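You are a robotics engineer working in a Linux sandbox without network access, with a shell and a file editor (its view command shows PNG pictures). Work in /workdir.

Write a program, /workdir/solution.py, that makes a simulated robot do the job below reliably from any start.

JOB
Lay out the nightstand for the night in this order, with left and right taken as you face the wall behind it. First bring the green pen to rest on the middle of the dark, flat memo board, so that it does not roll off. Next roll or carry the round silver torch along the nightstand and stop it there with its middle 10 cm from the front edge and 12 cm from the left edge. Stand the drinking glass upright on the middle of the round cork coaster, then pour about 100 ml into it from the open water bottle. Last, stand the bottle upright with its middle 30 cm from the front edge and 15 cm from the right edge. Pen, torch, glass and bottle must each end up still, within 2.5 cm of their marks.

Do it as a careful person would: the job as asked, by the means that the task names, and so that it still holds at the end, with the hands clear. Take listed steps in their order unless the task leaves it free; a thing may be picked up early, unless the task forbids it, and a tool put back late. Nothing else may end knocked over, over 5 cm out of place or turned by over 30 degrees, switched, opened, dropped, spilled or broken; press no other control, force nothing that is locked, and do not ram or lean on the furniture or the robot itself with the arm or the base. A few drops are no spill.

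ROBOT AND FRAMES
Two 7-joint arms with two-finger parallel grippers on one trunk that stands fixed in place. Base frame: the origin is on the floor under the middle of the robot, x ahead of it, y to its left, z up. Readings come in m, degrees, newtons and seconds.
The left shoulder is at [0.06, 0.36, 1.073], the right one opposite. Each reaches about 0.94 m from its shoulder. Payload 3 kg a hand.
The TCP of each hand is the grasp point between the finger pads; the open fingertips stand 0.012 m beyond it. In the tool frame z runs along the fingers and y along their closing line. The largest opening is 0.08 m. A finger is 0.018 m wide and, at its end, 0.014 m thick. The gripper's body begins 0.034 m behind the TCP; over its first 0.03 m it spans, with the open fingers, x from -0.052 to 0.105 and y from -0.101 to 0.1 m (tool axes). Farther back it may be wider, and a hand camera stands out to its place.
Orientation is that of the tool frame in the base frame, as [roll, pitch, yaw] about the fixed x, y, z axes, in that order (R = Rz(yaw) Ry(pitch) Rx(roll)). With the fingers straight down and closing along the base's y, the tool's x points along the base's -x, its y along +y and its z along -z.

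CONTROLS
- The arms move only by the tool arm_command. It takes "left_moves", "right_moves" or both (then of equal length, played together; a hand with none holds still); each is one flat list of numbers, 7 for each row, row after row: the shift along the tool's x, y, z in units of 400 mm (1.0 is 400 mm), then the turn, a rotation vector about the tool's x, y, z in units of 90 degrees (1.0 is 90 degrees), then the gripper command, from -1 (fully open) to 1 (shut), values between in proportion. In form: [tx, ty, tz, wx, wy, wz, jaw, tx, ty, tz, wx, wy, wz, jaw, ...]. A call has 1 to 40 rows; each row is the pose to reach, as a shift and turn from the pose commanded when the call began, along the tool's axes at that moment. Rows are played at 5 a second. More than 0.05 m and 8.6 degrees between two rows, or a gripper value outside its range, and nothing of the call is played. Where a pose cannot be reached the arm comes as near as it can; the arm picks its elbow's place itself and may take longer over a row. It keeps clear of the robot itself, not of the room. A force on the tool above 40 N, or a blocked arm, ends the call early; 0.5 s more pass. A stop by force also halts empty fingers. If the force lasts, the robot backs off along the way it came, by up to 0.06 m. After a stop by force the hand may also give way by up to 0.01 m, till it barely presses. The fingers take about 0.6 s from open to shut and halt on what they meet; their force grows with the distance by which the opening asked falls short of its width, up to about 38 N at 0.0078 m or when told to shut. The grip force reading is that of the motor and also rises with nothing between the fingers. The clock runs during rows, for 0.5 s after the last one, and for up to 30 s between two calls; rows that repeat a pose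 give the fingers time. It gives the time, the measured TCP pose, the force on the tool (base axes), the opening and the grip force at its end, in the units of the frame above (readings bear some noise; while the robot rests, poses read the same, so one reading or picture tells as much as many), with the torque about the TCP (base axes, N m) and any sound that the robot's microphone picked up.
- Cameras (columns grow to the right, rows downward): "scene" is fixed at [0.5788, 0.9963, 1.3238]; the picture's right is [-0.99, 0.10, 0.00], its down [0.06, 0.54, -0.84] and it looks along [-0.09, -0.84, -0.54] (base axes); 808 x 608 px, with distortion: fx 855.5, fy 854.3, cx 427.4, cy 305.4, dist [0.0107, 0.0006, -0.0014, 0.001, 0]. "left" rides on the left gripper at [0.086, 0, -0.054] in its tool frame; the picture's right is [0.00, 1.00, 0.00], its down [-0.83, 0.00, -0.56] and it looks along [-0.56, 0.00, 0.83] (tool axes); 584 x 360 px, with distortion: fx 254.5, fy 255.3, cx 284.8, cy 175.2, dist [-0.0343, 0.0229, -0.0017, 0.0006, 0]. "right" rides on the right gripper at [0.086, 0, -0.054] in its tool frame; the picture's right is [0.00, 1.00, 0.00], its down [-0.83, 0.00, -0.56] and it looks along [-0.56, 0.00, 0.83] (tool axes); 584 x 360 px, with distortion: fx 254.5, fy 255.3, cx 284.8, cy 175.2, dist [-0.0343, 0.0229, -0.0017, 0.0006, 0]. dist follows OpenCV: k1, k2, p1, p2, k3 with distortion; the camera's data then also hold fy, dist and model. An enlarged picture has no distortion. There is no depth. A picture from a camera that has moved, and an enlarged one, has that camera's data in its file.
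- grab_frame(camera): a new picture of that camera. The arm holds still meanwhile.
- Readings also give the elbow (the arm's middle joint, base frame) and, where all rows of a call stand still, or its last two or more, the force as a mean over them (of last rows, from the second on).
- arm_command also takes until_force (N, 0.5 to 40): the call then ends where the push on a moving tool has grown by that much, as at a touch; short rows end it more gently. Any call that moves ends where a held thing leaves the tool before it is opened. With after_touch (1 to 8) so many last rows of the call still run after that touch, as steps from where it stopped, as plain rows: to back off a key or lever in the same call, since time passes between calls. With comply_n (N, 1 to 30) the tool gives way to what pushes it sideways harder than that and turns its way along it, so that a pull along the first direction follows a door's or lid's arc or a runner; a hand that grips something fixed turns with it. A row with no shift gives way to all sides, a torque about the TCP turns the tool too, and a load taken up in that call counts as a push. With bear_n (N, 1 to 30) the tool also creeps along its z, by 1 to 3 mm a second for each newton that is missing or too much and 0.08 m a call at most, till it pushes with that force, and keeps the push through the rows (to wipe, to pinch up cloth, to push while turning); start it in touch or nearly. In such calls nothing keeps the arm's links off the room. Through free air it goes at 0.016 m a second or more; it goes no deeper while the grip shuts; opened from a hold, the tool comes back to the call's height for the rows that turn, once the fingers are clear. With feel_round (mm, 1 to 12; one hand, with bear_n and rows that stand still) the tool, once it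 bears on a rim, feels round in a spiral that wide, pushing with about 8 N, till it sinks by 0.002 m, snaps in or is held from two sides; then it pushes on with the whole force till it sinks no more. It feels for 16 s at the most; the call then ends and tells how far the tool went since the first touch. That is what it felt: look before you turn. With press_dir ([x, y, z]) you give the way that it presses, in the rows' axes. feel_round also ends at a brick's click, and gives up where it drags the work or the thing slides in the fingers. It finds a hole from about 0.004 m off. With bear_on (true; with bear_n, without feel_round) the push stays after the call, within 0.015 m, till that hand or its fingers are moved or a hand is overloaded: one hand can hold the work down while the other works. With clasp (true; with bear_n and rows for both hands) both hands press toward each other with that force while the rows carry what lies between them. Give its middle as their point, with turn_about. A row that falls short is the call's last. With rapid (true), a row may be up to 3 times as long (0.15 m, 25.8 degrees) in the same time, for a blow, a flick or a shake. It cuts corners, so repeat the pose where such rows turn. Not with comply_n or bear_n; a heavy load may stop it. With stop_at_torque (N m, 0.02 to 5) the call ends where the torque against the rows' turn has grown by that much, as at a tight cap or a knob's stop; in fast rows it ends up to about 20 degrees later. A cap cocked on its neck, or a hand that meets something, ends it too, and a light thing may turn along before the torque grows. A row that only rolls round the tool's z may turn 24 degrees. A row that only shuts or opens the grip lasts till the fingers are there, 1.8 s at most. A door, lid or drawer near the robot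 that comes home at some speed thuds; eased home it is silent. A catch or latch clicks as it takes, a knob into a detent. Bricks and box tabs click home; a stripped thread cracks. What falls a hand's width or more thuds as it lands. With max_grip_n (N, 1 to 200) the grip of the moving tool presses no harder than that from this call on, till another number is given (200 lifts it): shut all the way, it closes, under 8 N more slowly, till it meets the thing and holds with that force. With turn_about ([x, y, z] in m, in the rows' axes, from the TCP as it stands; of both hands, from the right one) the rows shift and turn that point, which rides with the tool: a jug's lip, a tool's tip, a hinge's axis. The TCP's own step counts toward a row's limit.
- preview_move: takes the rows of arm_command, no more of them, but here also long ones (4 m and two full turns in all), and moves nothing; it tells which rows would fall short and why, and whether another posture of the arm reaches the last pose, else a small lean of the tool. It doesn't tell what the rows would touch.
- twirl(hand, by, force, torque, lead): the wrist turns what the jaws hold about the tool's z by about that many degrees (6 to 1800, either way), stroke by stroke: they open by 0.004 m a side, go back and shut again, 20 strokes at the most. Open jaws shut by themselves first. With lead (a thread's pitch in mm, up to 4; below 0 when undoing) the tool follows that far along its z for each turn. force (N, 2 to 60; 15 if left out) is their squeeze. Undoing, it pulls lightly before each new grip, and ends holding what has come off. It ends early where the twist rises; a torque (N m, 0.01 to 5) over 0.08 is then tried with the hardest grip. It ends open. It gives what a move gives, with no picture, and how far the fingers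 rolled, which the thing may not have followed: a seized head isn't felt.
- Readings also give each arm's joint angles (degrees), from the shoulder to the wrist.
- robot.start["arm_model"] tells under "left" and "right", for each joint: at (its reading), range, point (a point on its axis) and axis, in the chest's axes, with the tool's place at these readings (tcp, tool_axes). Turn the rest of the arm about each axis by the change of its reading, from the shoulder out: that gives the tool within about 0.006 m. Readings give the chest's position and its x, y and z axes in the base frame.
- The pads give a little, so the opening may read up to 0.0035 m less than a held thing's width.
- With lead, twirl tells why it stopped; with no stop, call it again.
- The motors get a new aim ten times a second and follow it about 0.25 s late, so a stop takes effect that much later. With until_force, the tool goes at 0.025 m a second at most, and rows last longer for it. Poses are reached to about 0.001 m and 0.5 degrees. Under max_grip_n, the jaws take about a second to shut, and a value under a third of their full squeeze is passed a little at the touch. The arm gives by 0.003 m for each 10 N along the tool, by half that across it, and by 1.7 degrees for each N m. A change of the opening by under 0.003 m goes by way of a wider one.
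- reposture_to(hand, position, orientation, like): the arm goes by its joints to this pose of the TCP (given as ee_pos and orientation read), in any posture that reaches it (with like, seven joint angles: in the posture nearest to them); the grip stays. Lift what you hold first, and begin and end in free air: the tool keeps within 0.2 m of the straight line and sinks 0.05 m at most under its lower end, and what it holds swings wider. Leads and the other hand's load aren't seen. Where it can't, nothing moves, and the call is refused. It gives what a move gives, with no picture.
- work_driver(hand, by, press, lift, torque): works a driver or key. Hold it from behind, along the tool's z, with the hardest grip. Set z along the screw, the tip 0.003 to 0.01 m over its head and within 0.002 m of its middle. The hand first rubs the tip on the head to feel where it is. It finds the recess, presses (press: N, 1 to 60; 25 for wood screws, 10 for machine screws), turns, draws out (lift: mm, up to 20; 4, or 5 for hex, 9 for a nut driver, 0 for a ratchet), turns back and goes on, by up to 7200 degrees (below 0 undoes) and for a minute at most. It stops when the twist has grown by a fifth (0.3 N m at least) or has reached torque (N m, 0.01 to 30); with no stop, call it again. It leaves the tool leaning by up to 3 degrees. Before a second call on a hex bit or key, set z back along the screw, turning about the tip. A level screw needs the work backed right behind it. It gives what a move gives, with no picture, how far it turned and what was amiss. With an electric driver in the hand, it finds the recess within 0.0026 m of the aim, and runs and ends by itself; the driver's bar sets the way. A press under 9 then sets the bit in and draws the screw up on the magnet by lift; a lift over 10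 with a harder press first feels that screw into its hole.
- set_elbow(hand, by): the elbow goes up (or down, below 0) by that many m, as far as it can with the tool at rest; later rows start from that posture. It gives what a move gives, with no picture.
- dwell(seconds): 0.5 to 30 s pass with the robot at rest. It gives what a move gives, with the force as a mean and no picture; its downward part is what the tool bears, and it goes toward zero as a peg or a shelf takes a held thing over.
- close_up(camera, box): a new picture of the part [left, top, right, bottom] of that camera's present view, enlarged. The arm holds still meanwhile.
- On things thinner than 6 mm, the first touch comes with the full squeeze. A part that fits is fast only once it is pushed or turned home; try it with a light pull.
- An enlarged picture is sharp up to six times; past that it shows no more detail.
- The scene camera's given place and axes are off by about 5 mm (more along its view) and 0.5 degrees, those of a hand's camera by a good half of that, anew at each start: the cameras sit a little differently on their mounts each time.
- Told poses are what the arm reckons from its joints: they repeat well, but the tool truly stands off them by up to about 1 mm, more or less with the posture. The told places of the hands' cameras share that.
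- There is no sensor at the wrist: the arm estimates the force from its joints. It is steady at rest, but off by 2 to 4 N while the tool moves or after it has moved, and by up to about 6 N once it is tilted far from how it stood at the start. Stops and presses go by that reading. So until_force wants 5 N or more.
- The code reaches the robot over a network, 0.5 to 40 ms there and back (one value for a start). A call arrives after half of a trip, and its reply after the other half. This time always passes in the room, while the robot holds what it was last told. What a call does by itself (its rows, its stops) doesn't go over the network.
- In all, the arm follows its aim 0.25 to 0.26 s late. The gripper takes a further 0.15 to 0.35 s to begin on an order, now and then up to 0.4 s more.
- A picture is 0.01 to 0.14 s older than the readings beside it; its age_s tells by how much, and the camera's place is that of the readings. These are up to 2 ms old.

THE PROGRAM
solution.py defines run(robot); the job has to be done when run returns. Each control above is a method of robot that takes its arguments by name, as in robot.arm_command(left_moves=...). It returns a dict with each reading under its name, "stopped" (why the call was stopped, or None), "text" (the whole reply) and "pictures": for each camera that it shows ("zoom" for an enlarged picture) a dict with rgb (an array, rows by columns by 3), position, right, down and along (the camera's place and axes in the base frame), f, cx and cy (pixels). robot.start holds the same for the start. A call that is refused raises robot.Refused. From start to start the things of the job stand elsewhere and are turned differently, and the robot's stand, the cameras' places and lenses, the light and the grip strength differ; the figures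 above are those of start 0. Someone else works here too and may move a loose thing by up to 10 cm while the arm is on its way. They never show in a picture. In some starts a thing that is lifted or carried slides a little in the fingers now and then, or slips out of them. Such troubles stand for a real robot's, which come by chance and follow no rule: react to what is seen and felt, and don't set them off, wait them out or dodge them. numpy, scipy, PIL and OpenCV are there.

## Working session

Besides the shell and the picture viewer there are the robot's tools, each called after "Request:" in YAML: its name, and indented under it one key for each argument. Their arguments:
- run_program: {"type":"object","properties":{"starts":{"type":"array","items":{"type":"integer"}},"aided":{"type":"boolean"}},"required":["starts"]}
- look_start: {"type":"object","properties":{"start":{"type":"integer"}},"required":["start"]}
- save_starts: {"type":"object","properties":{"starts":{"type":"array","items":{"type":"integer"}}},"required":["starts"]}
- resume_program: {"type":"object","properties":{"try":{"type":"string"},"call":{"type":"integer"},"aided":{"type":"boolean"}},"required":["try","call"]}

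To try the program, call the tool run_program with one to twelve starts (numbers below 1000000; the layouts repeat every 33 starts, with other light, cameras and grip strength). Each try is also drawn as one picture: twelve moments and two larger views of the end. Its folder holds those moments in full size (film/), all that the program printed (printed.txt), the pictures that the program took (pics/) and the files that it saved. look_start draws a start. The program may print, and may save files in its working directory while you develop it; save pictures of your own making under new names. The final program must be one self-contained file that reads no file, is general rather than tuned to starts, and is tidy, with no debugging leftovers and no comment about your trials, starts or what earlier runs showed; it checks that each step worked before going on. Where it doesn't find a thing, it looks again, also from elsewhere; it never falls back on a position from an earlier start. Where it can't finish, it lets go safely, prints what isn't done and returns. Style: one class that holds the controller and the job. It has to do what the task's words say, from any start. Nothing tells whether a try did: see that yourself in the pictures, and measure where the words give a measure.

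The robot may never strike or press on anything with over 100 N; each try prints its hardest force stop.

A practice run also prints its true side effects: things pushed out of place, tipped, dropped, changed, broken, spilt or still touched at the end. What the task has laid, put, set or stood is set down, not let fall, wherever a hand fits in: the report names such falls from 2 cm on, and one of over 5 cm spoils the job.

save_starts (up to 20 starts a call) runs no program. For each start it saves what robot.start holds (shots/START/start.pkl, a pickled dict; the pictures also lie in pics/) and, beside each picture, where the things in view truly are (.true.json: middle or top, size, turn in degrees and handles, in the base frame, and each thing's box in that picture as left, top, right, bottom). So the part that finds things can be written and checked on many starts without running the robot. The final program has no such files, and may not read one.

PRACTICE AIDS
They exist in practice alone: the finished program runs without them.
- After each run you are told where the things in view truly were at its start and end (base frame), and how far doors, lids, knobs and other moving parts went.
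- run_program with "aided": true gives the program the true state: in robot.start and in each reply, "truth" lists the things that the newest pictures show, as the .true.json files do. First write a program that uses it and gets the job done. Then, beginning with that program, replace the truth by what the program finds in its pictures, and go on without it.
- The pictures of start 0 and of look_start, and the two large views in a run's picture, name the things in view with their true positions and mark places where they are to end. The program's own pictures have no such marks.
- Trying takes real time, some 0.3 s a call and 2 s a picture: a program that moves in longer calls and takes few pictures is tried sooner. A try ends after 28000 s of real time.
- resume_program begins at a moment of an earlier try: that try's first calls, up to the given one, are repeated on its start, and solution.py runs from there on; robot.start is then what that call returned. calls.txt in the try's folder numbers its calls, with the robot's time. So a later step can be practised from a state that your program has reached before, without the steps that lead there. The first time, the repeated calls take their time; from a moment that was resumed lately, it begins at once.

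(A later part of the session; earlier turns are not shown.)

```bash
cd /workdir; cat solution.py | head -520
```

```text
"""Lays out a nightstand: pen on the memo board, torch on its mark, glass on the coaster, a pour, bottle on its mark.

A pose is [x, y, z, heading, pitch, lean_x, lean_y] in m and degrees: the fingers point straight down, are pitched
toward the heading and then leaned by a level rotation vector. A thing is [x, y, z of its foot, yaw]. Places on the
nightstand (u, v) count from the middle of its front edge, u toward the wall and v to the left.
"""
from collections import namedtuple
from contextlib import suppress
from functools import partial
from itertools import product

import cv2
import numpy as np
from scipy.ndimage import gaussian_filter1d, map_coordinates
from scipy.optimize import least_squares
from scipy.spatial.transform import Rotation

HANDS = ('left', 'right')
OTHER = {'left': 'right', 'right': 'left'}
HEADINGS = {'left': (-225, 95), 'right': (-95, 225)}
# Poses from which the hands overlook the nightstand, counted from its front edge; they wait at the first pair.
STATIONS = [{'left': [0.09, 0.3, 0.99, -10, 0, -20, 0], 'right': [0.09, -0.27, 1.0, 10, 0, 20, 0]},
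            {'left': [0.07, 0.19, 1.0, -5, 0, -8, 0], 'right': [0.07, -0.16, 1.0, 5, 0, 8, 0]},
            {'left': [0.17, 0.24, 0.98, -10, -18, -14, 0], 'right': [0.17, -0.2, 0.98, 10, -18, 14, 0]}]
WIDE, SHUT = 0.08, 0.0004
CAMERA = (0.086, 0, -0.054)

TOP, DEPTH, WIDTH = 0.55, 0.40, 0.55
MARKS = {'torch': (0.10, WIDTH / 2 - 0.12), 'bottle': (0.30, 0.15 - WIDTH / 2)}
THINGS = ('board', 'coaster', 'pen', 'torch', 'bottle', 'glass')
RESTS_ON = {'pen': 'board', 'glass': 'coaster'}
STEPS = ('pen', 'torch', 'glass', 'pour', 'bottle')
NEEDS = {'pen': ('pen', 'board'), 'torch': ('torch',), 'glass': ('glass', 'coaster'), 'pour': ('bottle', 'glass'),
         'bottle': ('bottle',)}
ON_MARK, MOST_GOES = 0.015, 16
POUR_ML, POUR_SLACK = 100, 15
# The inside of the glass: the height of its floor, its radius there, and how that grows with height.
GLASS_FLOOR, GLASS_BORE, GLASS_TAPER = 0.01, 0.0325, 0.0485
WATER_EDGE = 0.026    # the least step in colour that counts as the water's edge
TILT_YIELD = ((66, 71, 75, 79, 82, 86), (0, 24, 42, 72, 102, 145))    # tilts, and the ml that the bottle gives at each

# Round things: places along the axis and the radius at each. Lying ones have their axis at the given height.
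PROFILES = {
    'pen': ([-0.071, -0.054, 0.072], [0.001, 0.005, 0.005]),
    'torch': ([-0.083, -0.04, -0.025, 0.083], [0.022, 0.022, 0.0155, 0.0155]),
    'coaster': ([0, 0.006], [0.05, 0.05]),
    'glass': ([0, 0.092], [0.0355, 0.04]),
    'bottle': ([0, 0.108, 0.12, 0.131, 0.142, 0.152, 0.157, 0.1595, 0.162, 0.175],
               [0.028, 0.028, 0.0255, 0.021, 0.017, 0.0135, 0.0125, 0.0152, 0.0124, 0.0124]),
}
LYING = {'pen': 0.006, 'torch': 0.0193}
SAG = {'pen': 0, 'torch': 0.048}    # the slope toward the thin end
BOARD = (0.11, 0.172)
THICKNESS = {'board': 0.007, 'coaster': 0.006}

# How the round things show: for each part its cue, its profile, and whether each of its two ends has an edge.
PARTS = {
    'pen': [('green', ([-0.018, 0.061], [0.004, 0.004]), (1, 1)), ('grey', ([-0.052, -0.02], [0.004, 0.0045]), (0, 0)),
            ('light', ([-0.068, -0.054], [0.002, 0.0035]), (0, 0))],
    'torch': [('silver', ([-0.083, -0.04, -0.025, 0.079], [0.0212, 0.0212, 0.0153, 0.0153]), (1, 1))],
    'coaster': [('cork', PROFILES['coaster'], (1, 1))],
    'glass': [('grey', PROFILES['glass'], (1, 1))],
    'bottle': [('grey', ([0, 0.108, 0.12, 0.131, 0.152], [0.0287, 0.0287, 0.026, 0.0217, 0.014]), (1, 0)),
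               ('light', ([0.158, 0.16], [0.0152, 0.0152]), (1, 1))],
}
# Straight edges that tell where the nightstand is and how the cameras sit: its top and the switch plate over it in
# (u, v, z), and a finger's dark pad in the tool frame.
TOP_EDGES = [[(0.001, -0.26, 0.535), (0.001, 0.26, 0.535)], [(0.02, -0.274, 0.546), (0.22, -0.274, 0.546)],
             [(0.02, 0.276, 0.546), (0.17, 0.276, 0.546)]]
PLATE_EDGES = [[(0.402, -0.14, 0.778), (0.402, 0.22, 0.778)], [(0.406, -0.14, 0.866), (0.406, 0.22, 0.866)],
               [(0.404, -0.147, 0.785), (0.404, -0.147, 0.86)], [(0.404, 0.2235, 0.785), (0.404, 0.2235, 0.86)]]
PAD_EDGES = [[(0.0087, 0.041, 0.0116), (0.0087, 0.048, 0.0116)], [(0.0087, 0.0495, 0.0094), (0.0087, 0.0495, -0.0036)],
             [(0.0087, 0.0463, -0.0061), (0.0087, 0.0398, -0.0126)]]

# How well pictures must agree with a thing: at a new place, at a place where it was seen before, and on the way in.
SURE, SURE_AGAIN = 0.6, 0.3
STILL_THERE = {'pen': 0.35, 'torch': 0.2, 'glass': 0.45, 'bottle': 0.14}

# Kinds of hold: the squeeze in N, and the least and greatest opening that tell of a good one.
HOLDS = {'pen': (25, 0.005, 0.0135), 'torch': (40, 0.024, 0.036), 'rim': (40, SHUT, 0.009),
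         'neck': (40, 0.02, 0.037), 'body': (40, 0.049, 0.059)}
# Grips to try on each thing: kind, opening on the way in, and how unwelcome it is. A fence drags and does not hold.
GRIPS = {
    'pen': (('pen', 0.026, 0), ('pen', 0.018, 1.5), ('fence', 0.033, 6), ('fence', 0.044, 6)),
    'torch': (('torch', 0.052, 0), ('torch', 0.042, 1.5)),
    'glass': (('rim', 0.026, 0),),
    'bottle': (('neck', 0.056, 0), ('neck', 0.044, 1.5), ('body', WIDE, 1)),
}
# Things are carried low, this far over the board's top: enough for one that slides down in the fingers. A lying one
# may droop as well, and goes higher by a share of the distance from its middle to the grip.
LEAST_RISE = {'pen': 0.011, 'torch': 0.009, 'glass': 0.02, 'bottle': 0.026}
DROOP = 0.25

# What stands round the things, as blocks (low corner, high corner, slanted faces as normal and point) in (u, v, z).
FURNITURE = [
    ((0.408, -2, 0), (2, 2, 2), []),                                                         # wall
    ((0.397, -0.16, 0.765), (2, 0.3, 0.88), []),                                             # light switches
    ((0.19, 0.065, 0), (0.39, 0.26, 2), [((-0.113, 0, 1), (0.216, 0, 0.583))]),              # telephone
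    ((0.203, 0.161, 0), (0.38, 0.211, 2), [((-0.113, 0, 1), (0.203, 0, 0.614))]),            # its handset
    ((0.176, 0.185, 0), (0.2, 0.28, 0.59), []),                                              # its cord
    ((0.352, -0.213, 0), (0.388, -0.177, 0.567), []),                                        # the bottle's lid
    ((0.22, -2, 0), (2, -0.19, 0.9), [((-0.66, 0.75, 0), (0.343, -0.19, 0))]),               # right pillow
    ((0.205, 0.205, 0), (2, 2, 0.97), [((-0.913, 0, 0.407), (0.205, 0, 0.58))]),             # left pillow
    ((-2, 0.28, 0), (2, 2, 0.575), []),                                                      # left bed
    ((-2, -2, 0), (2, -0.3, 0.575), []),                                                     # right bed
    ((-0.02, -2, 0), (0.22, -0.42, 0.95), []),                                               # bag on the bed
    ((-0.2, -2, 0), (0.2, -0.52, 1.09), []),                                                 # its handles
]
STAND = ((-2, -0.5, 0), (0.165, 0.5, 0.74), [])
# Gaps that a plan may leave: the least of all, the least without a last resort's price, and more than it ever needs.
GRAZE, SAFE, ROOMY = -0.003, 0.002, 0.02
LAST_RESORT = 25

Plan = namedtuple('Plan', 'cost name hand grip purpose pours way entry')


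class NightstandJob:
    def __init__(self, robot):
        self.robot = robot
        self.state = robot.start
        self.chains = {hand: self.read_chain(hand) for hand in HANDS}
        self.pose = {hand: self.read_pose(hand) for hand in HANDS}
        self.opening = {hand: WIDE for hand in HANDS}
        self.postures = {}
        self.origin = np.array([0.38, 0.0, 0.0])
        self.mounts = {hand: np.zeros(6) for hand in HANDS}
        self.white = {}
        self.things = {}
        self.unseen = list(THINGS)
        self.doubted = {}
        self.detours = dict.fromkeys(GRIPS, 0)
        self.held = None
        self.poured = 0.0

    # ---------------------------------------------------------------- poses and kinematics

    @staticmethod
    def rotation(pose):
        pose = np.asarray(pose, float)
        flat = np.radians(pose.reshape(-1, 7))
        zero = np.zeros(len(flat))
        turn = (Rotation.from_rotvec(np.c_[zero, zero, flat[:, 3]]) * Rotation.from_rotvec(np.c_[flat[:, 5:], zero])
                * Rotation.from_rotvec(np.c_[zero, -flat[:, 4], zero]))
        return (turn.as_matrix() * [-1, 1, -1]).reshape(*pose.shape[:-1], 3, 3)

    @staticmethod
    def shifted(pose, by):
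        pose = np.array(pose, float)
        pose[..., :3] += by
        return pose

    @staticmethod
    def spun(vectors, degrees):
        """Vectors turned about the upright axis."""
        vectors, cos, sin = np.asarray(vectors, float), np.cos(np.radians(degrees)), np.sin(np.radians(degrees))
        x, y, z = np.moveaxis(vectors, -1, 0)
        return np.stack(np.broadcast_arrays(cos * x - sin * y, sin * x + cos * y, z), -1)

    @staticmethod
    def sampled(waypoints, step, turn):
        """Paths (..., waypoint, 7) filled in so that no step is longer than given."""
        waypoints = np.asarray(waypoints, float)
        rows = [waypoints[..., :1, :]]
        for k in range(waypoints.shape[-2] - 1):
            start = waypoints[..., k:k + 1, :]
            change = waypoints[..., k + 1:k + 2, :] - start
            count = int(np.ceil(max(np.linalg.norm(change[..., :3], axis=-1).max() / step,
                                    np.linalg.norm(change[..., 3:], axis=-1).max() / turn, 1)))
            rows.append(start + change * np.arange(1, count + 1)[:, None] / count)
        return np.concatenate(rows, -2)

    def measured(self, hand):
        turn = Rotation.from_euler('xyz', self.state[hand + '_orientation'], degrees=True)
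        return np.array(self.state[hand + '_ee_pos']), turn.as_matrix()

    def joints(self, hand):
        return np.radians(self.state[hand + '_joint angles'])

    def read_pose(self, hand):
        place, turn = self.measured(hand)
        heading, lean, pitch = Rotation.from_matrix(turn * [-1, 1, -1]).as_euler('ZXY', degrees=True)
        return np.r_[place, heading, -pitch, lean, 0]

    def read_chain(self, hand):
        model, chest = self.robot.start['arm_model'][hand], np.array(self.robot.start['chest position'])
        axes = np.array(model['axis']) / np.linalg.norm(model['axis'], axis=1)[:, None]
        return dict(at=np.radians(model['at']), range=np.radians(model['range']), points=model['point'] + chest,
                    axes=axes, cross=np.array([np.cross(np.eye(3), axis) for axis in axes]), tcp=model['tcp'] + chest,
                    tool=Rotation.from_matrix(np.transpose(model['tool_axes'])).as_matrix())

    def forward(self, hand, angles):
        """Tool place and axes, and each joint's point and axis, for a batch of postures."""
        chain = self.chains[hand]
        turn, shift = np.tile(np.eye(3), (len(angles), 1, 1)), np.zeros((len(angles), 3))
        points, axes = np.empty((2, len(angles), 7, 3))
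        for j, cross in enumerate(chain['cross']):
            points[:, j], axes[:, j] = turn @ chain['points'][j] + shift, turn @ chain['axes'][j]
            angle = (angles[:, j] - chain['at'][j])[:, None, None]
            turn = turn @ (np.eye(3) + np.sin(angle) * cross + (1 - np.cos(angle)) * (cross @ cross))
            shift = points[:, j] - turn @ chain['points'][j]
        return turn @ chain['tcp'] + shift, turn @ chain['tool'], points, axes

    def trace(self, hand, paths):
        """Follows paths from the present posture. Gives each one's ease (degrees left to the nearest joint limit,
        stretched elbow or wrist flip; below zero it cannot be followed) and the arm's spheres along it."""
        low, high = self.chains[hand]['range'].T.copy()
        low[3] = np.radians(40)
        angles = np.tile(self.joints(hand), (len(paths), 1))
        turns, ease, spheres = self.rotation(paths), np.full(len(paths), 30.0), []
        for k in range(paths.shape[1]):
            before = angles
            for _ in range(3):
                place, turn, points, axes = self.forward(hand, angles)
                jacobian = np.concatenate([np.cross(axes, place[:, None] - points), axes], 2)
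                error = np.c_[paths[:, k, :3] - place,
                              Rotation.from_matrix(turns[:, k] @ turn.transpose(0, 2, 1)).as_rotvec()]
                normal = jacobian.transpose(0, 2, 1) @ jacobian + 1e-4 * np.eye(6)
                angles = angles + (jacobian @ np.linalg.solve(normal, error[..., None]))[..., 0]
            if k:
                spare = np.degrees(np.minimum(angles - low, high - angles).min(1))
                ease = np.minimum.reduce([ease, spare, 45 - np.degrees(np.abs(angles - before).max(1))])
                ease[np.linalg.norm(error[:, :3], axis=1) > 0.003] = -30
            spheres.append(self.arm_spheres(points, axes))
        return ease, np.stack(spheres, 1)

    # ---------------------------------------------------------------- shapes and clearance

    @staticmethod
    def arm_spheres(points, axes):
        """Wrist, forearm and elbow as spheres (x, y, z, radius)."""
        along, aside, radius = np.array([[0, 0, 0.2, 0.4, 0.6, 0.8, 1], [0, 0.08, 0.07, 0.045, 0, 0, 0],
                                         [0.06, 0.055, 0.055, 0.06, 0.075, 0.08, 0.08]])[..., None]
        centres = points[:, 5:6] + along * (points[:, 3:4] - points[:, 5:6]) + aside * axes[:, 5:6]
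        return np.concatenate([centres, np.broadcast_to(radius, (len(points), 7, 1))], 2)

    @staticmethod
    def finger_spheres(opening):
        return np.array([(x, side * (opening / 2 + out * thick), z, 0) for x, side, out, (z, thick) in product(
            (-0.009, 0.009), (-1, 1), (0, 1), ((0.012, 0.014), (-0.009, 0.0145), (-0.022, 0.021), (-0.034, 0.0265)))])

    @staticmethod
    def hand_spheres():
        """The hand without its fingers, in the tool frame: palm, the box on its back, camera, mount and wrist."""
        outline = ((0.007, -0.035), (0.02, -0.035), (0.023, -0.047), (0.026, -0.06), (0.03, -0.08), (0.032, -0.1))
        palm = [(side * x, y, z, 0) for side, (x, z), y in product((-1, 1), outline, np.linspace(-0.1, 0.1, 15))]
        box = product((-0.052, -0.035), (-0.016, 0, 0.016), (-0.044, -0.066, -0.088), (0,))
        camera = [(CAMERA[0] - 0.56 * a - 0.83 * b, y, CAMERA[2] + 0.83 * a - 0.56 * b, 0)
                  for a, b, y in product(*[(-0.0135, 0.0135)] * 3)]
        rest = [(*CAMERA, 0.0135), (0.068, 0, -0.07, 0.009), (0.05, 0, -0.085, 0.009),
                (0, 0, -0.13, 0.046), (0, 0, -0.175, 0.05), (0, 0, -0.225, 0.052),
                (0, 0.06, -0.125, 0.03), (0, -0.06, -0.125, 0.03)]
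        return np.array(palm + list(box) + camera + rest)

    @staticmethod
    def axis_frame(name, thing):
        """Origin of a round thing's profile and its axes, the last of them along its length."""
        cos, sin = np.cos(np.radians(thing[3])), np.sin(np.radians(thing[3]))
        if name in LYING:
            return thing[:3] + [0, 0, LYING[name]], np.array([[-sin, cos, 0], [0, 0, 1], [cos, sin, -SAG[name]]])
< truncated lines 260-280 >
...[:3], -self.things[name][3])[..., :2]
        if name == 'board':
            return (np.abs(local) - np.divide(BOARD, 2)).max(-1)
        return np.linalg.norm(local, axis=-1) - PROFILES[name][1][0]

    @staticmethod
    def top(name):
        return TOP + THICKNESS[name]

    @staticmethod
    def block_distance(block, points):
        low, high, faces = block
        gaps = [np.maximum(low[k] - points[..., k], points[..., k] - high[k]) for k in range(3)]
        gaps += [(points - point) @ (normal / np.linalg.norm(normal)) for normal, point in faces]
        return np.maximum.reduce(gaps)

    def obstacles(self, skip):
        """Distance functions of everything in the room but the things named."""
        def flat(gap):
            return np.where(gap < 0.0004, gap, gap + ROOMY)    # flat tops may be skimmed

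        def support(name):
            return lambda p: flat(np.maximum(self.overhang(name, p) - 0.003, p[..., 2] - self.top(name)))

        found = [lambda p, block=block: self.block_distance(block, p - self.origin) for block in FURNITURE]
        found += [partial(self.block_distance, STAND), lambda p: flat(p[..., 2] - TOP)]
        for name in set(self.things) - set(skip):
            found.append(support(name) if name in THICKNESS else partial(self.distance, name, self.things[name]))
        return found

    def clearance(self, poses, spheres, obstacles):
        """The least gap, up to ROOMY, between spheres that ride on the tool and the obstacles, for each pose."""
        flat = np.reshape(poses, (-1, 7))
        turns, least = self.rotation(flat), np.full(len(flat), ROOMY)
        cell = np.unique(np.floor(spheres[:, :3] / 0.07 + 0.5), axis=0, return_inverse=True)[1].ravel()
        for group in (spheres[cell == k] for k in range(cell.max() + 1)):
            middle = group[:, :3].mean(0)
            reach = 1.2 * (np.linalg.norm(group[:, :3] - middle, axis=1) + group[:, 3]).max()
            centres = flat[:, :3] + turns @ middle
            for gap in obstacles:
                near = np.flatnonzero(gap(centres) - reach < ROOMY)
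                if len(near):
                    points = flat[near, None, :3] + group[:, :3] @ turns[near].transpose(0, 2, 1)
                    least[near] = np.minimum(least[near], (gap(points) - group[:, 3]).min(1))
        return least.reshape(np.shape(poses)[:-1])

    def tool_spheres(self, opening):
        return np.vstack([self.hand_spheres(), self.finger_spheres(opening)])

    def eased_obstacles(self, name):
        """The obstacles to a thing itself: what it already stands close to counts as farther off."""
        skin = self.surface(name, self.things[name]) + (0, 0, 0.004)
        return [lambda p, gap=gap, ease=max(0.013 - gap(skin).min(), 0): gap(p) + ease
                for gap in self.obstacles({name})]

    def arm_clearance(self, hand, paths, spheres, obstacles):
        """The least gap of the arm to the obstacles, and of arm and hand to the other arm, for each path."""
        least = np.min([(gap(spheres[..., :3]) - spheres[..., 3]).min((1, 2)) for gap in obstacles], 0)
        place, turn, points, axes = self.forward(OTHER[hand], self.joints(OTHER[hand])[None])
        bulk = np.array([(0, -0.055, -0.06, 0.075), (0, 0.055, -0.06, 0.075), (0.06, 0, -0.06, 0.05),
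                         (0, 0, -0.19, 0.07)])
        theirs = np.r_[self.arm_spheres(points, axes)[0], np.c_[place + bulk[:, :3] @ turn[0].T, bulk[:, 3]]]
        centres = paths[..., None, :3] + bulk[:, :3] @ np.swapaxes(self.rotation(paths), -1, -2)
        ours = np.concatenate([centres, spheres[..., :3]], 2)
        radii = np.r_[bulk[:, 3], spheres[0, 0, :, 3]]
        for sphere in theirs:
            gaps = np.linalg.norm(ours - sphere[:3], axis=-1) - radii - sphere[3]
            least = np.minimum(least, gaps.min((1, 2)) - 0.015)
        return np.minimum(least, ROOMY)

    # ---------------------------------------------------------------- planning

    @staticmethod
    def tightness(gap, least=GRAZE):
        cost = 12 * (1 - np.minimum(gap, ROOMY) / ROOMY) ** 3 + LAST_RESORT * (gap < SAFE)
        return np.where(gap < least, np.inf, cost)

    def best_of(self, hand, options, costs, bodies, checked=slice(None), least=GRAZE):
        """Of ways given by waypoints, the cheapest that the arm can follow and whose checked part leaves room for
        the bodies (each its spheres and their obstacles). Gives its cost and its index, or None for that."""
        def room(poses):
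            return np.min([self.clearance(poses, *body).min(1) for body in bodies], 0)

        best, order = (np.inf, None), np.flatnonzero(np.isfinite(costs))
        if not len(order):
            return best
        bounds = np.full(len(costs), np.inf)
        bounds[order] = costs[order] + self.tightness(room(options[order][:, checked]), least)
        order = np.argsort(bounds)[:min(np.isfinite(bounds).sum(), 1200)]
        for batch in (order[k:k + 60] for k in range(0, len(order), 60)):
            if bounds[batch[0]] >= best[0] - 0.1:
                break
            gap = room(self.sampled(options[batch][:, checked], 0.012, 6))
            fine = costs[batch] + self.tightness(gap, least) < best[0]
            if not fine.any():
                continue
            batch, paths = batch[fine], self.sampled(options[batch[fine]], 0.06, 12)
            ease, arm = self.trace(hand, paths)
            gap = np.minimum(gap[fine], self.arm_clearance(hand, paths, arm, bodies[0][1]))
            scores = costs[batch] + self.tightness(gap, least) + self.strain(ease)
            if scores.min() < best[0]:
                best = scores.min(), batch[scores.argmin()]
        return best

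    @staticmethod
    def strain(ease):
        return np.where(ease < 3, np.inf, 3 * (np.maximum(15 - ease, 0) / 12) ** 2)

    def ways(self, start, ends):
        """A few ways of the empty hand to each of some poses, straight or through free air, and their lengths."""
        start, ends = np.broadcast_arrays(start, ends)
        options = [np.stack([start, start, ends, ends], 1)]
        for height, keep in ((0.82, 1), (0.86, 0), (0.86, 0.6)):
            vias = np.stack([start, ends], 1)
            vias[..., 0] = np.minimum(vias[..., 0], self.origin[0] + (0.25 if keep == 1 else 0.15))
            vias[..., 2] = np.maximum(vias[..., 2], height)
            vias[..., 4:] *= keep
            options.append(np.concatenate([start[:, None], vias, ends[:, None]], 1))
        options = np.stack(options, 1)
        steps = np.diff(options, axis=2)
        lengths = np.maximum(np.linalg.norm(steps[..., :3], axis=-1), np.linalg.norm(steps[..., 3:], axis=-1) / 200)
        return options, lengths.sum(2)

    def way_in(self, grasps):
        """For grasp poses: the pose to look from, the pose just above, and the grasp."""
        above = self.shifted(grasps, (0, 0, 0.025))
        return np.stack([self.shifted(above, -0.06 * self.rotation(grasps)[..., 2]), above, grasps], -2)

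    def grasps(self, hand, name, grip):
        """The poses in which a hand could hold a thing, and how awkward each is."""
        thing, (low, high), (kind, opening), rows = self.things[name], HEADINGS[hand], grip, []
        lengthwise = [thing[3] + flip for flip in range(-360, 361, 180) if low <= thing[3] + flip <= high]
        around, level = np.arange(low, high + 1, 10), np.arange(138, 241, 6) * (1 if hand == 'right' else -1)
        if kind in ('pen', 'fence'):
            askew = (0,) if kind == 'pen' else (-15, 15, -30, 30) if opening < 0.04 else (-45, 45)
            for heading, along, pitch, lean, skew in product(lengthwise, np.arange(-3, 3) * 0.015,
                                                             (0, -12, 12, -24, -35), (0, -4, 4), askew):
                tilt, bank = np.radians([abs(pitch), abs(lean)])
                height = 0.0008 + 0.012 * np.cos(tilt) + 0.009 * np.sin(tilt) + (opening / 2 + 0.014) * np.sin(bank)
                rows.append([*self.spun([along, 0, height], thing[3]), heading + skew, pitch, lean, 0,
                             (along / 0.024) ** 2 + (pitch / 25) ** 2 + (lean / 3.5) ** 2 + (skew / 45) ** 2])
        elif kind == 'torch':
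            for heading, along, raised, pitch, lean in product(lengthwise, (0.021, 0.034), (0, 0.005),
                                                               (0, -12, 12, -24, -35), (0, -6, 6, -12, 12)):
                height = 0.017 + raised + abs(lean) / 6000
                rows.append([*self.spun([along, 0, height], thing[3]), heading, pitch, lean, 0,
                             (along - 0.021) * 60 + raised * 600 + (pitch / 30) ** 2 + (lean / 15) ** 2])
        elif kind == 'rim':
            for heading, side, pitch in product(around, (-1, 1), (0, -15, 15, -28, 28, -38, 38)):
                rows.append([*self.spun([0, side * 0.0377, 0.083], heading), heading, pitch, -2.5 * side, 0,
                             (pitch / 28) ** 2])
        elif kind == 'neck':
            for heading, pitch in [*product(around, (0, -15, 15, -30, 30, -45, 42)), *product(level, (-58, -70, -78))]:
                rows.append([*self.spun([0.002 * (pitch < -50), 0, 0.16], heading), heading, pitch, 0, 0,
                             (pitch / 40) ** 2])
        else:
            for heading, dip in product(level, (20, 26, 32)):
                rows.append([*self.spun([0.003, 0, 0.099], heading), heading, dip - 90, 0, 0, (dip / 30) ** 2])
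        rows = np.array(rows)
        return self.shifted(rows[:, :7], thing[:3]), rows[:, 7]

    def mark(self, name):
        """Where a thing is to end: the middle of its foot."""
        if name in MARKS:
            return self.origin + [*MARKS[name], TOP]
        return np.r_[self.things[RESTS_ON[name]][:2], self.top(RESTS_ON[name])]

    def targets(self, name, purpose):
        """Places to set a thing down as [x, y, z, turn], and how unwelcome each is."""
        thing = self.things[name]
        if purpose == 'back':
            return np.r_[thing[:3], 0][None], np.zeros(1)
        if purpose == 'mark':
            turns = np.arange(-120, 121, 15.0)
            costs = (turns / 120) ** 2
            if name in LYING:
                lengthwise = 90 + (self.things['board'][3] if name == 'pen' else 0)
                turns = np.clip(turns[2:-2] + (lengthwise - thing[3] + 90) % 180 - 90, -135, 135)
                costs = (turns / 120) ** 2 + 3 * np.sin(np.radians(thing[3] + turns - lengthwise)) ** 2
            return np.c_[np.tile(self.mark(name), (len(turns), 1)), turns], costs
        behind = name == 'bottle' and self.miss('glass') < 0.03
        handy = self.origin + ((0.24, -0.15, TOP) if behind else (0.075, -0.045, TOP))
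        if purpose == 'drag':
            spots = thing[:3] + self.spun(np.outer((-0.085, -0.06, -0.035, 0.035, 0.06, 0.085), (0, 1, 0)), thing[3])
            turns, costs = (0,), np.abs(spots - handy)[:, 0] * 40
            costs[spots[:, 0] < self.origin[0] + 0.06] = np.inf
        else:
            spots = self.origin + list(product(np.arange(0.06, 0.33, 0.03), np.arange(-0.18, 0.19, 0.03), (TOP,)))
            turns, costs = (0, -45, 45, -90, 90), np.linalg.norm(spots - handy, axis=1) * 20
            costs[np.linalg.norm(spots - self.mark(name), axis=1) < 0.05] = np.inf
            costs[np.linalg.norm(spots - thing[:3], axis=1) < 0.05] = np.inf
        skins = spots[:, None] + self.surface(name, thing) - thing[:3] + (0, 0, 0.004)
        costs = costs + self.tightness(np.min([gap(skins).min(1) for gap in self.eased_obstacles(name)], 0), 0.008)
        costs = costs + self.hindrance(name, skins)
        chosen = [k for k in np.argsort(costs)[:8] if np.isfinite(costs[k])]
        return (np.array([[*spots[k], turn] for k in chosen for turn in turns]).reshape(-1, 4),
                np.array([costs[k] + (turn / 120) ** 2 for k in chosen for turn in turns]))

    def hindrance(self, name, skins):
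        """How much a thing, put aside so, would stand in the way of those that go to their marks before it."""
        costs = np.zeros(len(skins))
        for other in set(STEPS[:STEPS.index(name)]) & set(GRIPS) & set(self.open_steps()):
            lane = np.linspace(self.things[other][:2], self.mark(other)[:2], 12)
            gaps = np.linalg.norm(skins[..., None, :2] - lane, axis=-1).min((1, 2))
            costs += 150 * np.maximum(0.08 - gaps, 0)
        return costs

    def placings(self, name, grasps, grip, purpose):
        """For each grasp and target: the hand's pose at the target, and its cost with the room that is left there."""
        thing, (targets, costs) = self.things[name], self.targets(name, purpose)
        poses = np.repeat(grasps[:, None], len(targets), 1)
        poses[..., :3] = targets[:, :3] + self.spun(grasps[:, None, :3] - thing[:3], targets[:, 3])
        poses[..., 3] += targets[:, 3]
        gap = self.clearance(self.way_in(poses), self.tool_spheres(grip[1]), self.obstacles({name})).min(-1)
        skins = np.array([self.surface(name, target + [0, 0, 0.004, thing[3]]) for target in targets])
        room = np.min([distance(skins).min(1) for distance in self.eased_obstacles(name)], 0)
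        return poses, costs + self.tightness(gap) + self.tightness(room, SAFE) / 2

    def plan_grasp(self, hand, name, grip, purpose):
        """The best way for a hand to take a thing so that it can also set it down: cost, way there, way in."""
        grasps, costs = self.grasps(hand, name, grip)
        tool, entries = self.tool_spheres(grip[1]), self.sampled(self.way_in(grasps), 0.03, 10)
        costs = costs + self.tightness(self.clearance(entries, tool, self.obstacles({name})).min(1))
        chosen = [k for k in np.argsort(costs)[:160] if np.isfinite(costs[k])]
        if not chosen or not len(self.targets(name, purpose)[0]):
            return np.inf, None, None
        grasps, costs, entries = grasps[chosen], costs[chosen], self.way_in(grasps[chosen])
        places, place_costs = self.placings(name, grasps, grip, purpose)
        ways, lengths = self.ways(self.pose[hand], entries[:, 0])
        ranked = np.argsort(place_costs, 1)[:, :4]
        g, w, p = np.indices((len(grasps), ways.shape[1], ranked.shape[1])).reshape(3, -1)
        p = ranked[g, p]
        options = np.concatenate([ways[g, w], entries[g, 2:], self.way_in(places[g, p])[:, ::-2]], 1)
        costs = costs[g] + place_costs[g, p] + lengths[g, w] + (lengths[g, 0] > 0.04)
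        cost, k = self.best_of(hand, options, costs, [(self.tool_spheres(WIDE), self.obstacles(()))], slice(4))
        return (cost, None, None) if k is None else (cost, ways[g[k], w[k]], entries[g[k]])

    def plan_fetch(self, name, hands, aim):
        """The best plan for a thing, if any: straight to its mark if that goes well, else to a handier place first."""
        choices, best = [], None
        for (kind, opening, extra), hand in product(GRIPS[name], hands):
```

```bash
cd /workdir; sed -n 520,860p solution.py
```

```text
        for (kind, opening, extra), hand in product(GRIPS[name], hands):
            pours = (aim, kind, hand) == ('pour', 'body', 'right')
            if aim == 'mark' or pours:
                choices.append((extra, hand, (kind, opening), 'drag' if kind == 'fence' else 'mark', pours))
            if kind != 'fence':
                detour = 6 + 4 * self.detours[name] * (not pours)
                choices.append((extra + detour, hand, (kind, opening), 'aside', pours))
        for extra, hand, grip, purpose, pours in sorted(choices):
            if not best or extra < best.cost - 2:
                cost, way, entry = self.plan_grasp(hand, name, grip, purpose)
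                if cost + extra < (best.cost if best else np.inf):
                    best = Plan(cost + extra, name, hand, grip, purpose, pours, way, entry)
        return best

    def loaded_bodies(self, hand):
        """The hand and the thing that it holds, each as spheres in the tool frame with what they must keep off."""
        name, grasp = self.held
        skin = (self.surface(name, self.things[name]) - grasp[:3]) @ self.rotation(grasp)
        return [(self.tool_spheres(self.state[hand + '_gripper_width']), self.obstacles({name})),
                (np.c_[skin, np.zeros(len(skin))], self.eased_obstacles(name))]

    def plan_carry(self, hand, ends, costs, tails):
        """A low and roomy way of the held thing to above one of the end poses, from which its tail can follow."""
        name, grasp = self.held
        start, level = self.pose[hand], grasp[2] - self.things[name][2] + self.top('board')
        grid = np.array(list(product(np.arange(0.04, 0.37, 0.04), np.arange(-0.2, 0.21, 0.04), (0,))))
        brink = np.r_[0, 0, 0, 40 * np.maximum(0.08 - grid[:, 0], 0)]
        grid += self.origin + start[:3] * (1, 1, 0) - self.foot(hand)[:3] * (1, 1, 0)
        least = LEAST_RISE[name] + DROOP * (name in LYING) * np.linalg.norm(grasp[:2] - self.things[name][:2])
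        options, prices, picks = [], [], []
        for k, rise in product(np.argsort(costs)[:4], np.add(least, (0, 0.014, 0.028, 0.06, 0.1))):
            first, last = start.copy(), ends[k].copy()
            first[2] = last[2] = level + rise
            places = np.r_[[first[:3], (first + last)[:3] / 2, last[:3]], grid + (0, 0, level + rise)]
            out, back = (np.linalg.norm(places - end[:3], axis=1) for end in (first, last))
            for n in np.flatnonzero(out + back < out[2] + 0.2):
                for share in (0, 1) if n in (0, 2) else (out[n] / (out[n] + back[n] + 1e-6),):
                    via = np.r_[places[n], (first + share * (last - first))[3:]]
                    options.append([start, first, via, last, *tails[k]])
                    prices.append(costs[k] + 400 * rise + 6 * (out[n] + back[n]) + brink[n] + 0.2 * (n != 1))
                    picks.append(k)
        options = np.array(options)
        cost, best = self.best_of(hand, options, np.array(prices), self.loaded_bodies(hand), slice(1, 4))
        return None if best is None else (options[best, :4], picks[best])

    def foot(self, hand):
        """Where the held thing is now, while the hand has only been turned about the upright."""
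        name, grasp = self.held
        thing, turn = self.things[name], self.pose[hand][3] - grasp[3]
        return np.r_[self.pose[hand][:3] + self.spun(thing[:3] - grasp[:3], turn), thing[3] + turn]

    # ---------------------------------------------------------------- moving

    def send(self, hand, places, turns, **options):
        """One call of the arm through these tool poses, reckoned from where the tool stands."""
        place, turn = self.measured(hand)
        rows = np.c_[(places - place) @ turn / 0.4, Rotation.from_matrix(turn.T @ turns).as_rotvec() / (np.pi / 2)]
        lead = int(max(np.linalg.norm(rows[0, :3]) / 0.11, np.linalg.norm(rows[0, 3:]) / 0.088))
        rows = np.r_[np.linspace(0, rows[0], lead + 2)[1:-1], rows][:40]
        rows = np.insert(rows, 6, 1 - 2 * self.opening[hand] / WIDE, 1)
        self.state = self.robot.arm_command(**{hand + '_moves': rows.ravel().tolist()}, **options)
        return self.state['stopped']

    def move(self, hand, waypoints, step=0.038, turn=7, exact=True, **options):
        """Moves through the waypoints; tells whether the last was reached with no stop."""
        waypoints = [self.pose[hand], *np.reshape(waypoints, (-1, 7))]
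        waypoints = waypoints[:1] + [b for a, b in zip(waypoints, waypoints[1:]) if np.abs(b - a).max() > 1e-5]
        path = self.sampled(waypoints, step, turn)
        for first in range(1, len(path), 38):
            rows = path[first:first + 38]
            stopped = self.send(hand, rows[:, :3], self.rotation(rows), **options)
            place, axes = self.measured(hand)
            misses = (np.linalg.norm(path[:, :3] - place, axis=1)
                      + 0.1 * np.linalg.norm(self.rotation(path) - axes, axis=(1, 2)))
            if stopped or misses[first + len(rows) - 1] > 0.012:
                self.pose[hand] = np.r_[place, path[misses.argmin(), 3:]]
                return False
        self.pose[hand] = path[-1]
        if exact and not options and np.linalg.norm(self.measured(hand)[0] - path[-1, :3]) > 0.0015:
            self.send(hand, path[-1:, :3], self.rotation(path[-1:]))
        return True

    def set_jaws(self, hand, opening, **options):
        self.opening[hand] = opening
        place, turn = self.measured(hand)
        self.send(hand, np.tile(place, (3, 1)), np.tile(turn, (3, 1, 1)), **options)

    def holds(self, hand, kind):
        _, low, high = HOLDS[kind]
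        return low <= self.state[hand + '_gripper_width'] <= high

    def camera(self, hand):
        """Where a hand's camera is now, as its picture would tell it."""
        start, (place, turn) = self.robot.start, self.measured(hand)
        first = start['pictures'][hand]
        change = turn @ Rotation.from_euler('xyz', start[hand + '_orientation'], degrees=True).as_matrix().T
        moved = {key: change @ first[key] for key in ('right', 'down', 'along')}
        return dict(first, **moved, position=place + change @ np.subtract(first['position'], start[hand + '_ee_pos']))

    def watch(self, hand, station=0):
        return self.shifted(STATIONS[station][hand], self.origin)

    def travel(self, hand, end, least=SAFE):
        """Moves an empty hand to a pose by a free way, if there is one."""
        options, lengths = self.ways(self.pose[hand], end[None])
        bodies = [(self.tool_spheres(self.opening[hand]), self.obstacles(()))]
        best = self.best_of(hand, options[0], lengths[0], bodies, least=least)[1]
        return best is not None and self.move(hand, options[0, best])

    def withdraw(self, hand):
        """Brings an empty hand back to where it waits, open, with its arm in the posture that it had there first."""
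        self.opening[hand] = WIDE
        if not (self.travel(hand, self.watch(hand), least=-0.02)
                or self.move(hand, self.ways(self.pose[hand], self.watch(hand)[None])[0][0, 2])):
            return
        if np.abs(np.degrees(self.joints(hand)) - self.postures[hand]).max() > 15:
            with suppress(self.robot.Refused):
                self.state = self.robot.reposture_to(hand=hand, position=self.state[hand + '_ee_pos'],
                                                     orientation=self.state[hand + '_orientation'],
                                                     like=self.postures[hand])

    # ---------------------------------------------------------------- pictures and edges

    def read_picture(self, hand, picture):
        """A picture's camera and its cues: maps that drop by one or more across a clear edge of their kind of thing."""
        rgb = picture['rgb'].astype(np.float32)
        if hand not in self.white:
            self.white[hand] = np.median(rgb[rgb.min(2) >= np.percentile(rgb.min(2), 75)], 0)    # the bedding
        red, green, blue = np.moveaxis(cv2.GaussianBlur(rgb, (0, 0), 0.7) / self.white[hand] + 0.03, -1, 0)
        cues = {'light': green / 0.3, 'dark': -np.log(green) / 0.6,
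                'grey': np.minimum(blue / red, 0.95) / 0.3,
                'silver': np.minimum(blue / red, 0.9) / 0.5 + np.log(np.minimum(green, 0.6)),
                'slate': np.minimum(blue / red, 1.15) * np.clip((0.95 - green) / 0.35, 0, 1) / 0.5,
                'green': np.clip(green / np.maximum(red, blue) - 1, 0, 1) / 0.25,
                'cork': np.clip(green - blue, 0, 0.35) * np.clip((red / green - 1.18) / 0.1, 0, 1) / 0.12,
                'wood': np.minimum(red / green, 2) / 0.5,
                'water': blue / green}
        return dict(self.read_camera(picture), hand=hand, cues=cues)

    def view(self, hand, points=None, margin=0.0):
        """A new picture of a hand's camera, enlarged to the given points and a margin round them."""
        camera = self.camera(hand)
        low, high = np.zeros(2), np.array(camera['rgb'].shape[1::-1])
        if points is not None:
            pixels = self.project(self.read_camera(camera), points)[0]
            pad = margin * np.ptp(pixels, axis=0).max()
            low, high = np.clip(pixels.min(0) - pad, 0, high - 40), np.clip(pixels.max(0) + pad, 40, high)
        picture = self.robot.close_up(camera=hand, box=np.r_[low, high].astype(int).tolist())['pictures']['zoom']
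        return self.mounted(self.read_picture(hand, picture), self.mounts[hand])

    @staticmethod
    def read_camera(picture):
        return dict(axes=np.array([picture['right'], picture['down'], picture['along']]), f=picture['f'],
                    place=np.array(picture['position']), centre=np.array([picture['cx'], picture['cy']]))

    @staticmethod
    def mounted(view, mount):
        """A view whose camera is shifted and turned along its own axes."""
        return dict(view, place=view['place'] + mount[:3] @ view['axes'],
                    axes=Rotation.from_rotvec(mount[3:]).as_matrix() @ view['axes'])

    @staticmethod
    def project(view, points):
        """Pixels of points, and how many pixels a metre spans there."""
        local = (points - view['place']) @ view['axes'].T
        scale = view['f'] / np.maximum(local[..., 2:], 0.01)
        return local[..., :2] * scale + view['centre'], scale

    @staticmethod
    def sample(view, cue, pixels):
        return map_coordinates(view['cues'][cue], [pixels[..., 1], pixels[..., 0]], order=1, cval=np.nan)

    @staticmethod
    def lines(ends, count):
        ends = np.asarray(ends, float)
        return ends[..., :1, :] + np.diff(ends, axis=-2) * (np.arange(count)[:, None] + 0.5) / count

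    def outlines(self, name, things, eye, count):
        """What the eye sees of a batch of things: for each part its cue and its curves (thing, curve, point, 3)."""
        yaws, feet = things[:, 3, None, None], things[:, None, None, :3] + [0, 0, LYING.get(name, 0)]
        eye = self.spun(eye - feet, -yaws)
        if name == 'board':
            corners = np.array([(1, -1, 0), (1, 1, 0), (-1, 1, 0), (-1, -1, 0), (1, -1, 0)]) * np.r_[BOARD, 0] / 2
            sides = self.lines(np.stack([corners[:-1], corners[1:]], 1), count)
            hidden = ((eye - sides) * sides.mean(1, keepdims=True)).sum(-1, keepdims=True) < 0
            return [('slate', feet + self.spun(sides + hidden * [0, 0, THICKNESS[name]], yaws))]
        roll = int(name in LYING)
        x, y, height = np.moveaxis(np.roll(eye[:, 0], -roll, -1), -1, 0)
        bearing, steps, parts = np.arctan2(y, x), (np.arange(count) + 0.5) / count, []
        for cue, (places, radii), ends in PARTS[name]:
            along = places[0] + steps * (places[-1] - places[0])
            radius = np.interp(along, places, radii)
            half = np.arccos(np.clip((radius + np.gradient(radius, along) * (height - along)) / np.hypot(x, y), -1, 1))
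            curves = [(along, radius, bearing + half), (along, radius, bearing - half)]
            for end, outward in np.array([(0, -1), (-1, 1)])[np.flatnonzero(ends)]:
                facing = outward * (height - places[end]) > 0
                span = np.where(facing, np.pi - half[:, [end]], half[:, [end]])
                curves.append((places[end], radii[end], bearing + np.pi * facing + span * (2 * steps - 1)))
            local = np.stack([np.stack(np.broadcast_arrays(r * np.cos(angle), r * np.sin(angle), s), -1)
                              for s, r, angle in curves], 1)
            local[..., 1] -= SAG.get(name, 0) * local[..., 2]
            parts.append((cue, feet + self.spun(np.roll(local, roll, -1), yaws)))
        return parts

    def edges(self, view, curves):
        """For the points of a part's curves: pixels, outward normals, weights and pixels a metre."""
        pixels, scale = self.project(view, curves)
        normals = np.gradient(pixels, axis=-2)[..., ::-1] * (1, -1)
        lengths = np.linalg.norm(normals, axis=-1, keepdims=True) + 1e-9
        outward = (normals * (pixels - pixels.mean((-3, -2), keepdims=True))).sum((-2, -1), keepdims=True)
        weights = np.minimum(lengths[..., 0] * curves.shape[-2] / 12, 1)
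        return pixels, normals * np.sign(outward) / lengths, weights, scale

    def agreement(self, sights, reach, outside=1):
        """The share of the outlines (each a view, a cue and curves) that shows as an edge within reach, less the
        share that shows the wrong way round. What lies outside the pictures counts with the given weight."""
        total = weight = 0
        for view, cue, curves in sights:
            pixels, normals, weights, scale = self.edges(view, curves)
            step = normals * np.maximum(reach * scale, 1.5)
            drop = self.sample(view, cue, pixels - step) - self.sample(view, cue, pixels + step)
            total = total + (np.nan_to_num(drop).clip(-1, 1) * weights).sum((-2, -1))
            weight = weight + (np.where(np.isnan(drop), outside, 1) * weights).sum((-2, -1))
        return total / weight

    def fit(self, sights, guess, spread, reaches):
        """Refines numbers, known to within a spread, so that the outlines they give lie on the pictures' edges."""
        def misfit(change):
            gaps = [((self.project(view, curves)[0] - pixels) * normals).sum(-1).ravel()
                    for (view, _, curves), (pixels, normals) in zip(sights(guess + change * spread), targets)]
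            return np.r_[np.concatenate(gaps), change]

        change = np.zeros(len(guess))
        for reach in reaches:
            targets = []
            for view, cue, curves in sights(guess + change * spread):
                pixels, normals, weights, scale = self.edges(view, curves)
                offsets = np.maximum(reach * scale, 2) * np.linspace(-1, 1, 21)
                across = pixels[..., None, :] + normals[..., None, :] * offsets[..., None]
                inner, outer = (self.sample(view, cue, across + side * normals[..., None, :]) for side in (-1, 1))
                drop = np.nan_to_num(inner - outer).clip(0) * np.hanning(27)[3:-3] ** 0.5
                peak = drop ** 6 + 1e-12
                found = (peak * offsets).sum(-1, keepdims=True) / peak.sum(-1, keepdims=True)
                trust = weights * np.clip(2 * drop.max(-1) - 0.3, 0, 1)
                targets.append((pixels + normals * found, normals * trust[..., None] * 0.7))
            change = least_squares(misfit, change, loss='soft_l1', f_scale=0.7, max_nfev=12, xtol=1e-3).x
        return guess + change * spread

    # ---------------------------------------------------------------- finding things

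    def room_sights(self, views, origin, count):
        return [(view, cue, self.lines(edges, count) + origin[..., None, None, :]) for view in views
                for cue, edges in (('wood', TOP_EDGES), ('light', PLATE_EDGES))]

    def pad_sights(self, view, tool):
        place, turn = tool
        return [(view, 'dark', place + (self.lines(PAD_EDGES, 8) * (1, side, 1)) @ turn.T) for side in (-1, 1)]

    def calibrate(self, views, tools):
        """Finds the nightstand and how each camera truly sits on its hand; tells how well the pictures agree."""
        def sights(numbers):
            seen = [self.mounted(view, mount) for view, mount in zip(views, numbers[2:].reshape(-1, 6))]
            return (self.room_sights(seen, np.r_[numbers[:2], 0], 20)
                    + [sight for view, tool in zip(seen, tools) for sight in self.pad_sights(view, tool)])

        shifts = np.array(list(product(np.arange(-0.011, 0.012, 0.001), repeat=3)))
        guess = []
        for view, tool in zip(views, tools):
            moved = [(view, cue, curves - (shifts @ view['axes'])[:, None, None])
                     for _, cue, curves in self.pad_sights(view, tool)]
            guess += [*shifts[np.argmax(self.agreement(moved, 0.001) - 300 * (shifts ** 2).sum(1))], 0, 0, 0]
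        seen = [self.mounted(view, mount) for view, mount in zip(views, np.reshape(guess, (-1, 6)))]
        origins = self.origin + list(product(np.arange(-0.12, 0.121, 0.004), np.arange(-0.14, 0.141, 0.004), (0,)))
        origin = origins[self.agreement(self.room_sights(seen, origins, 10), 0.006).argmax()]
        spread = np.r_[0.02, 0.02, np.tile(np.repeat([0.004, 0.006], 3), len(views))]
        numbers = self.fit(sights, np.r_[origin[:2], guess], spread, (0.008, 0.004, 0.002, 0.002))
        self.origin = np.r_[numbers[:2], 0]
        self.mounts.update(zip([view['hand'] for view in views], numbers[2:].reshape(-1, 6)))
        return self.agreement(sights(numbers), 0.002)

    def resting(self, name, places):
        """Things at these places (x, y, yaw), each with its foot on what lies there."""
        things = np.insert(np.reshape(places, (-1, 3)).astype(float), 2, TOP, 1)
        for support in set(THICKNESS) & set(self.things) - {name} if name not in THICKNESS else ():
            things[self.overhang(support, things[:, :3]) < 0, 2] = self.top(support)
        return things

    def sights(self, name, things, views, count):
        return [(view, *part) for view in views for part in self.outlines(name, things, view['place'], count)]

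    def refine(self, name, thing, views, spread=0.01):
        """A thing's pose fitted to the pictures, and how well they agree with it."""
        def sights(place):
            return self.sights(name, np.insert(place, 2, thing[2])[None], views, 12)

        place = self.fit(sights, thing[[0, 1, 3]], np.array([spread, spread, 5]), (0.005, 0.003, 0.002))
        return np.insert(place, 2, thing[2]), self.agreement(sights(place), 0.0025, 0.25)[0]

    def promising(self, name, views, spots):
        """The spots where a thing's cue shows most, and more than it does beside them."""
        cue, inner, outer = ('slate', 0.03, 0.075) if name == 'board' else (PARTS[name][0][0], 0, 1.7 * LYING[name])
        middles = self.resting(name, np.c_[spots, np.zeros(len(spots))])[:, None, :3] + (0, 0, LYING.get(name, 0))
        rings = self.spun(np.outer((inner, outer), (1, 0, 0))[:, None, None], np.arange(0, 360, 45))
        within, beside = sum(np.nan_to_num(self.sample(view, cue, self.project(view, middles + rings)[0]))
                             for view in views)
        return spots[np.argsort(np.sort(beside)[:, :3].mean(1) / 2 - within.mean(1))[:1500]]

    def search(self, name, views, spots, yaws):
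        """The few poses of a thing, near these spots and yaws, that the pictures agree with best, and how well."""
        spots, yaws = (self.promising(name, views, spots), yaws) if name in ('board', *LYING) else (spots, [0])
        things = self.resting(name, [(*spot, yaw) for spot in spots for yaw in yaws])
        scores = np.concatenate([self.agreement(self.sights(name, things[k:k + 4000], views, 5), 0.004)
                                 for k in range(0, len(things), 4000)])
        found = []
        for _ in range(3):
            thing = things[scores.argmax()]
            found.append(self.refine(name, thing, views))
            apart = things - thing
            scores[(np.hypot(apart[:, 0], apart[:, 1]) < 0.015) & (np.abs(apart[:, 3]) < 40)] = -1
        return found

    @staticmethod
    def same_place(name, thing, other, within=0.01):
        period = 180 if name == 'board' else 360
        turn = abs((thing[3] - other[3] + period / 2) % period - period / 2) if name in ('board', *LYING) else 0
        return np.linalg.norm((thing - other)[:2]) < within and turn < 15

    def likeliest(self, name, views, spots, yaws, before):
        """A thing's best pose, whether the pictures bear it out, and whether it is the one seen before."""
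        found = self.search(name, views, spots, yaws) + ([] if before is None else [self.refine(name, before, views)])
        ranked = []
        for thing, agreement in found:
            again = before is not None and self.same_place(name, thing, before)
            ranked.append((agreement > (SURE_AGAIN if again else SURE), agreement + 0.08 * again, again, thing))
        sure, agreement, again, thing = max(ranked, key=lambda each: each[:2])
        return thing, sure, again

    def find_nightstand(self):
        """Takes the hands to their stations over the nightstand; tells whether it was found."""
        for _ in range(4):
            before, self.mounts = self.origin, {hand: np.zeros(6) for hand in HANDS}
```

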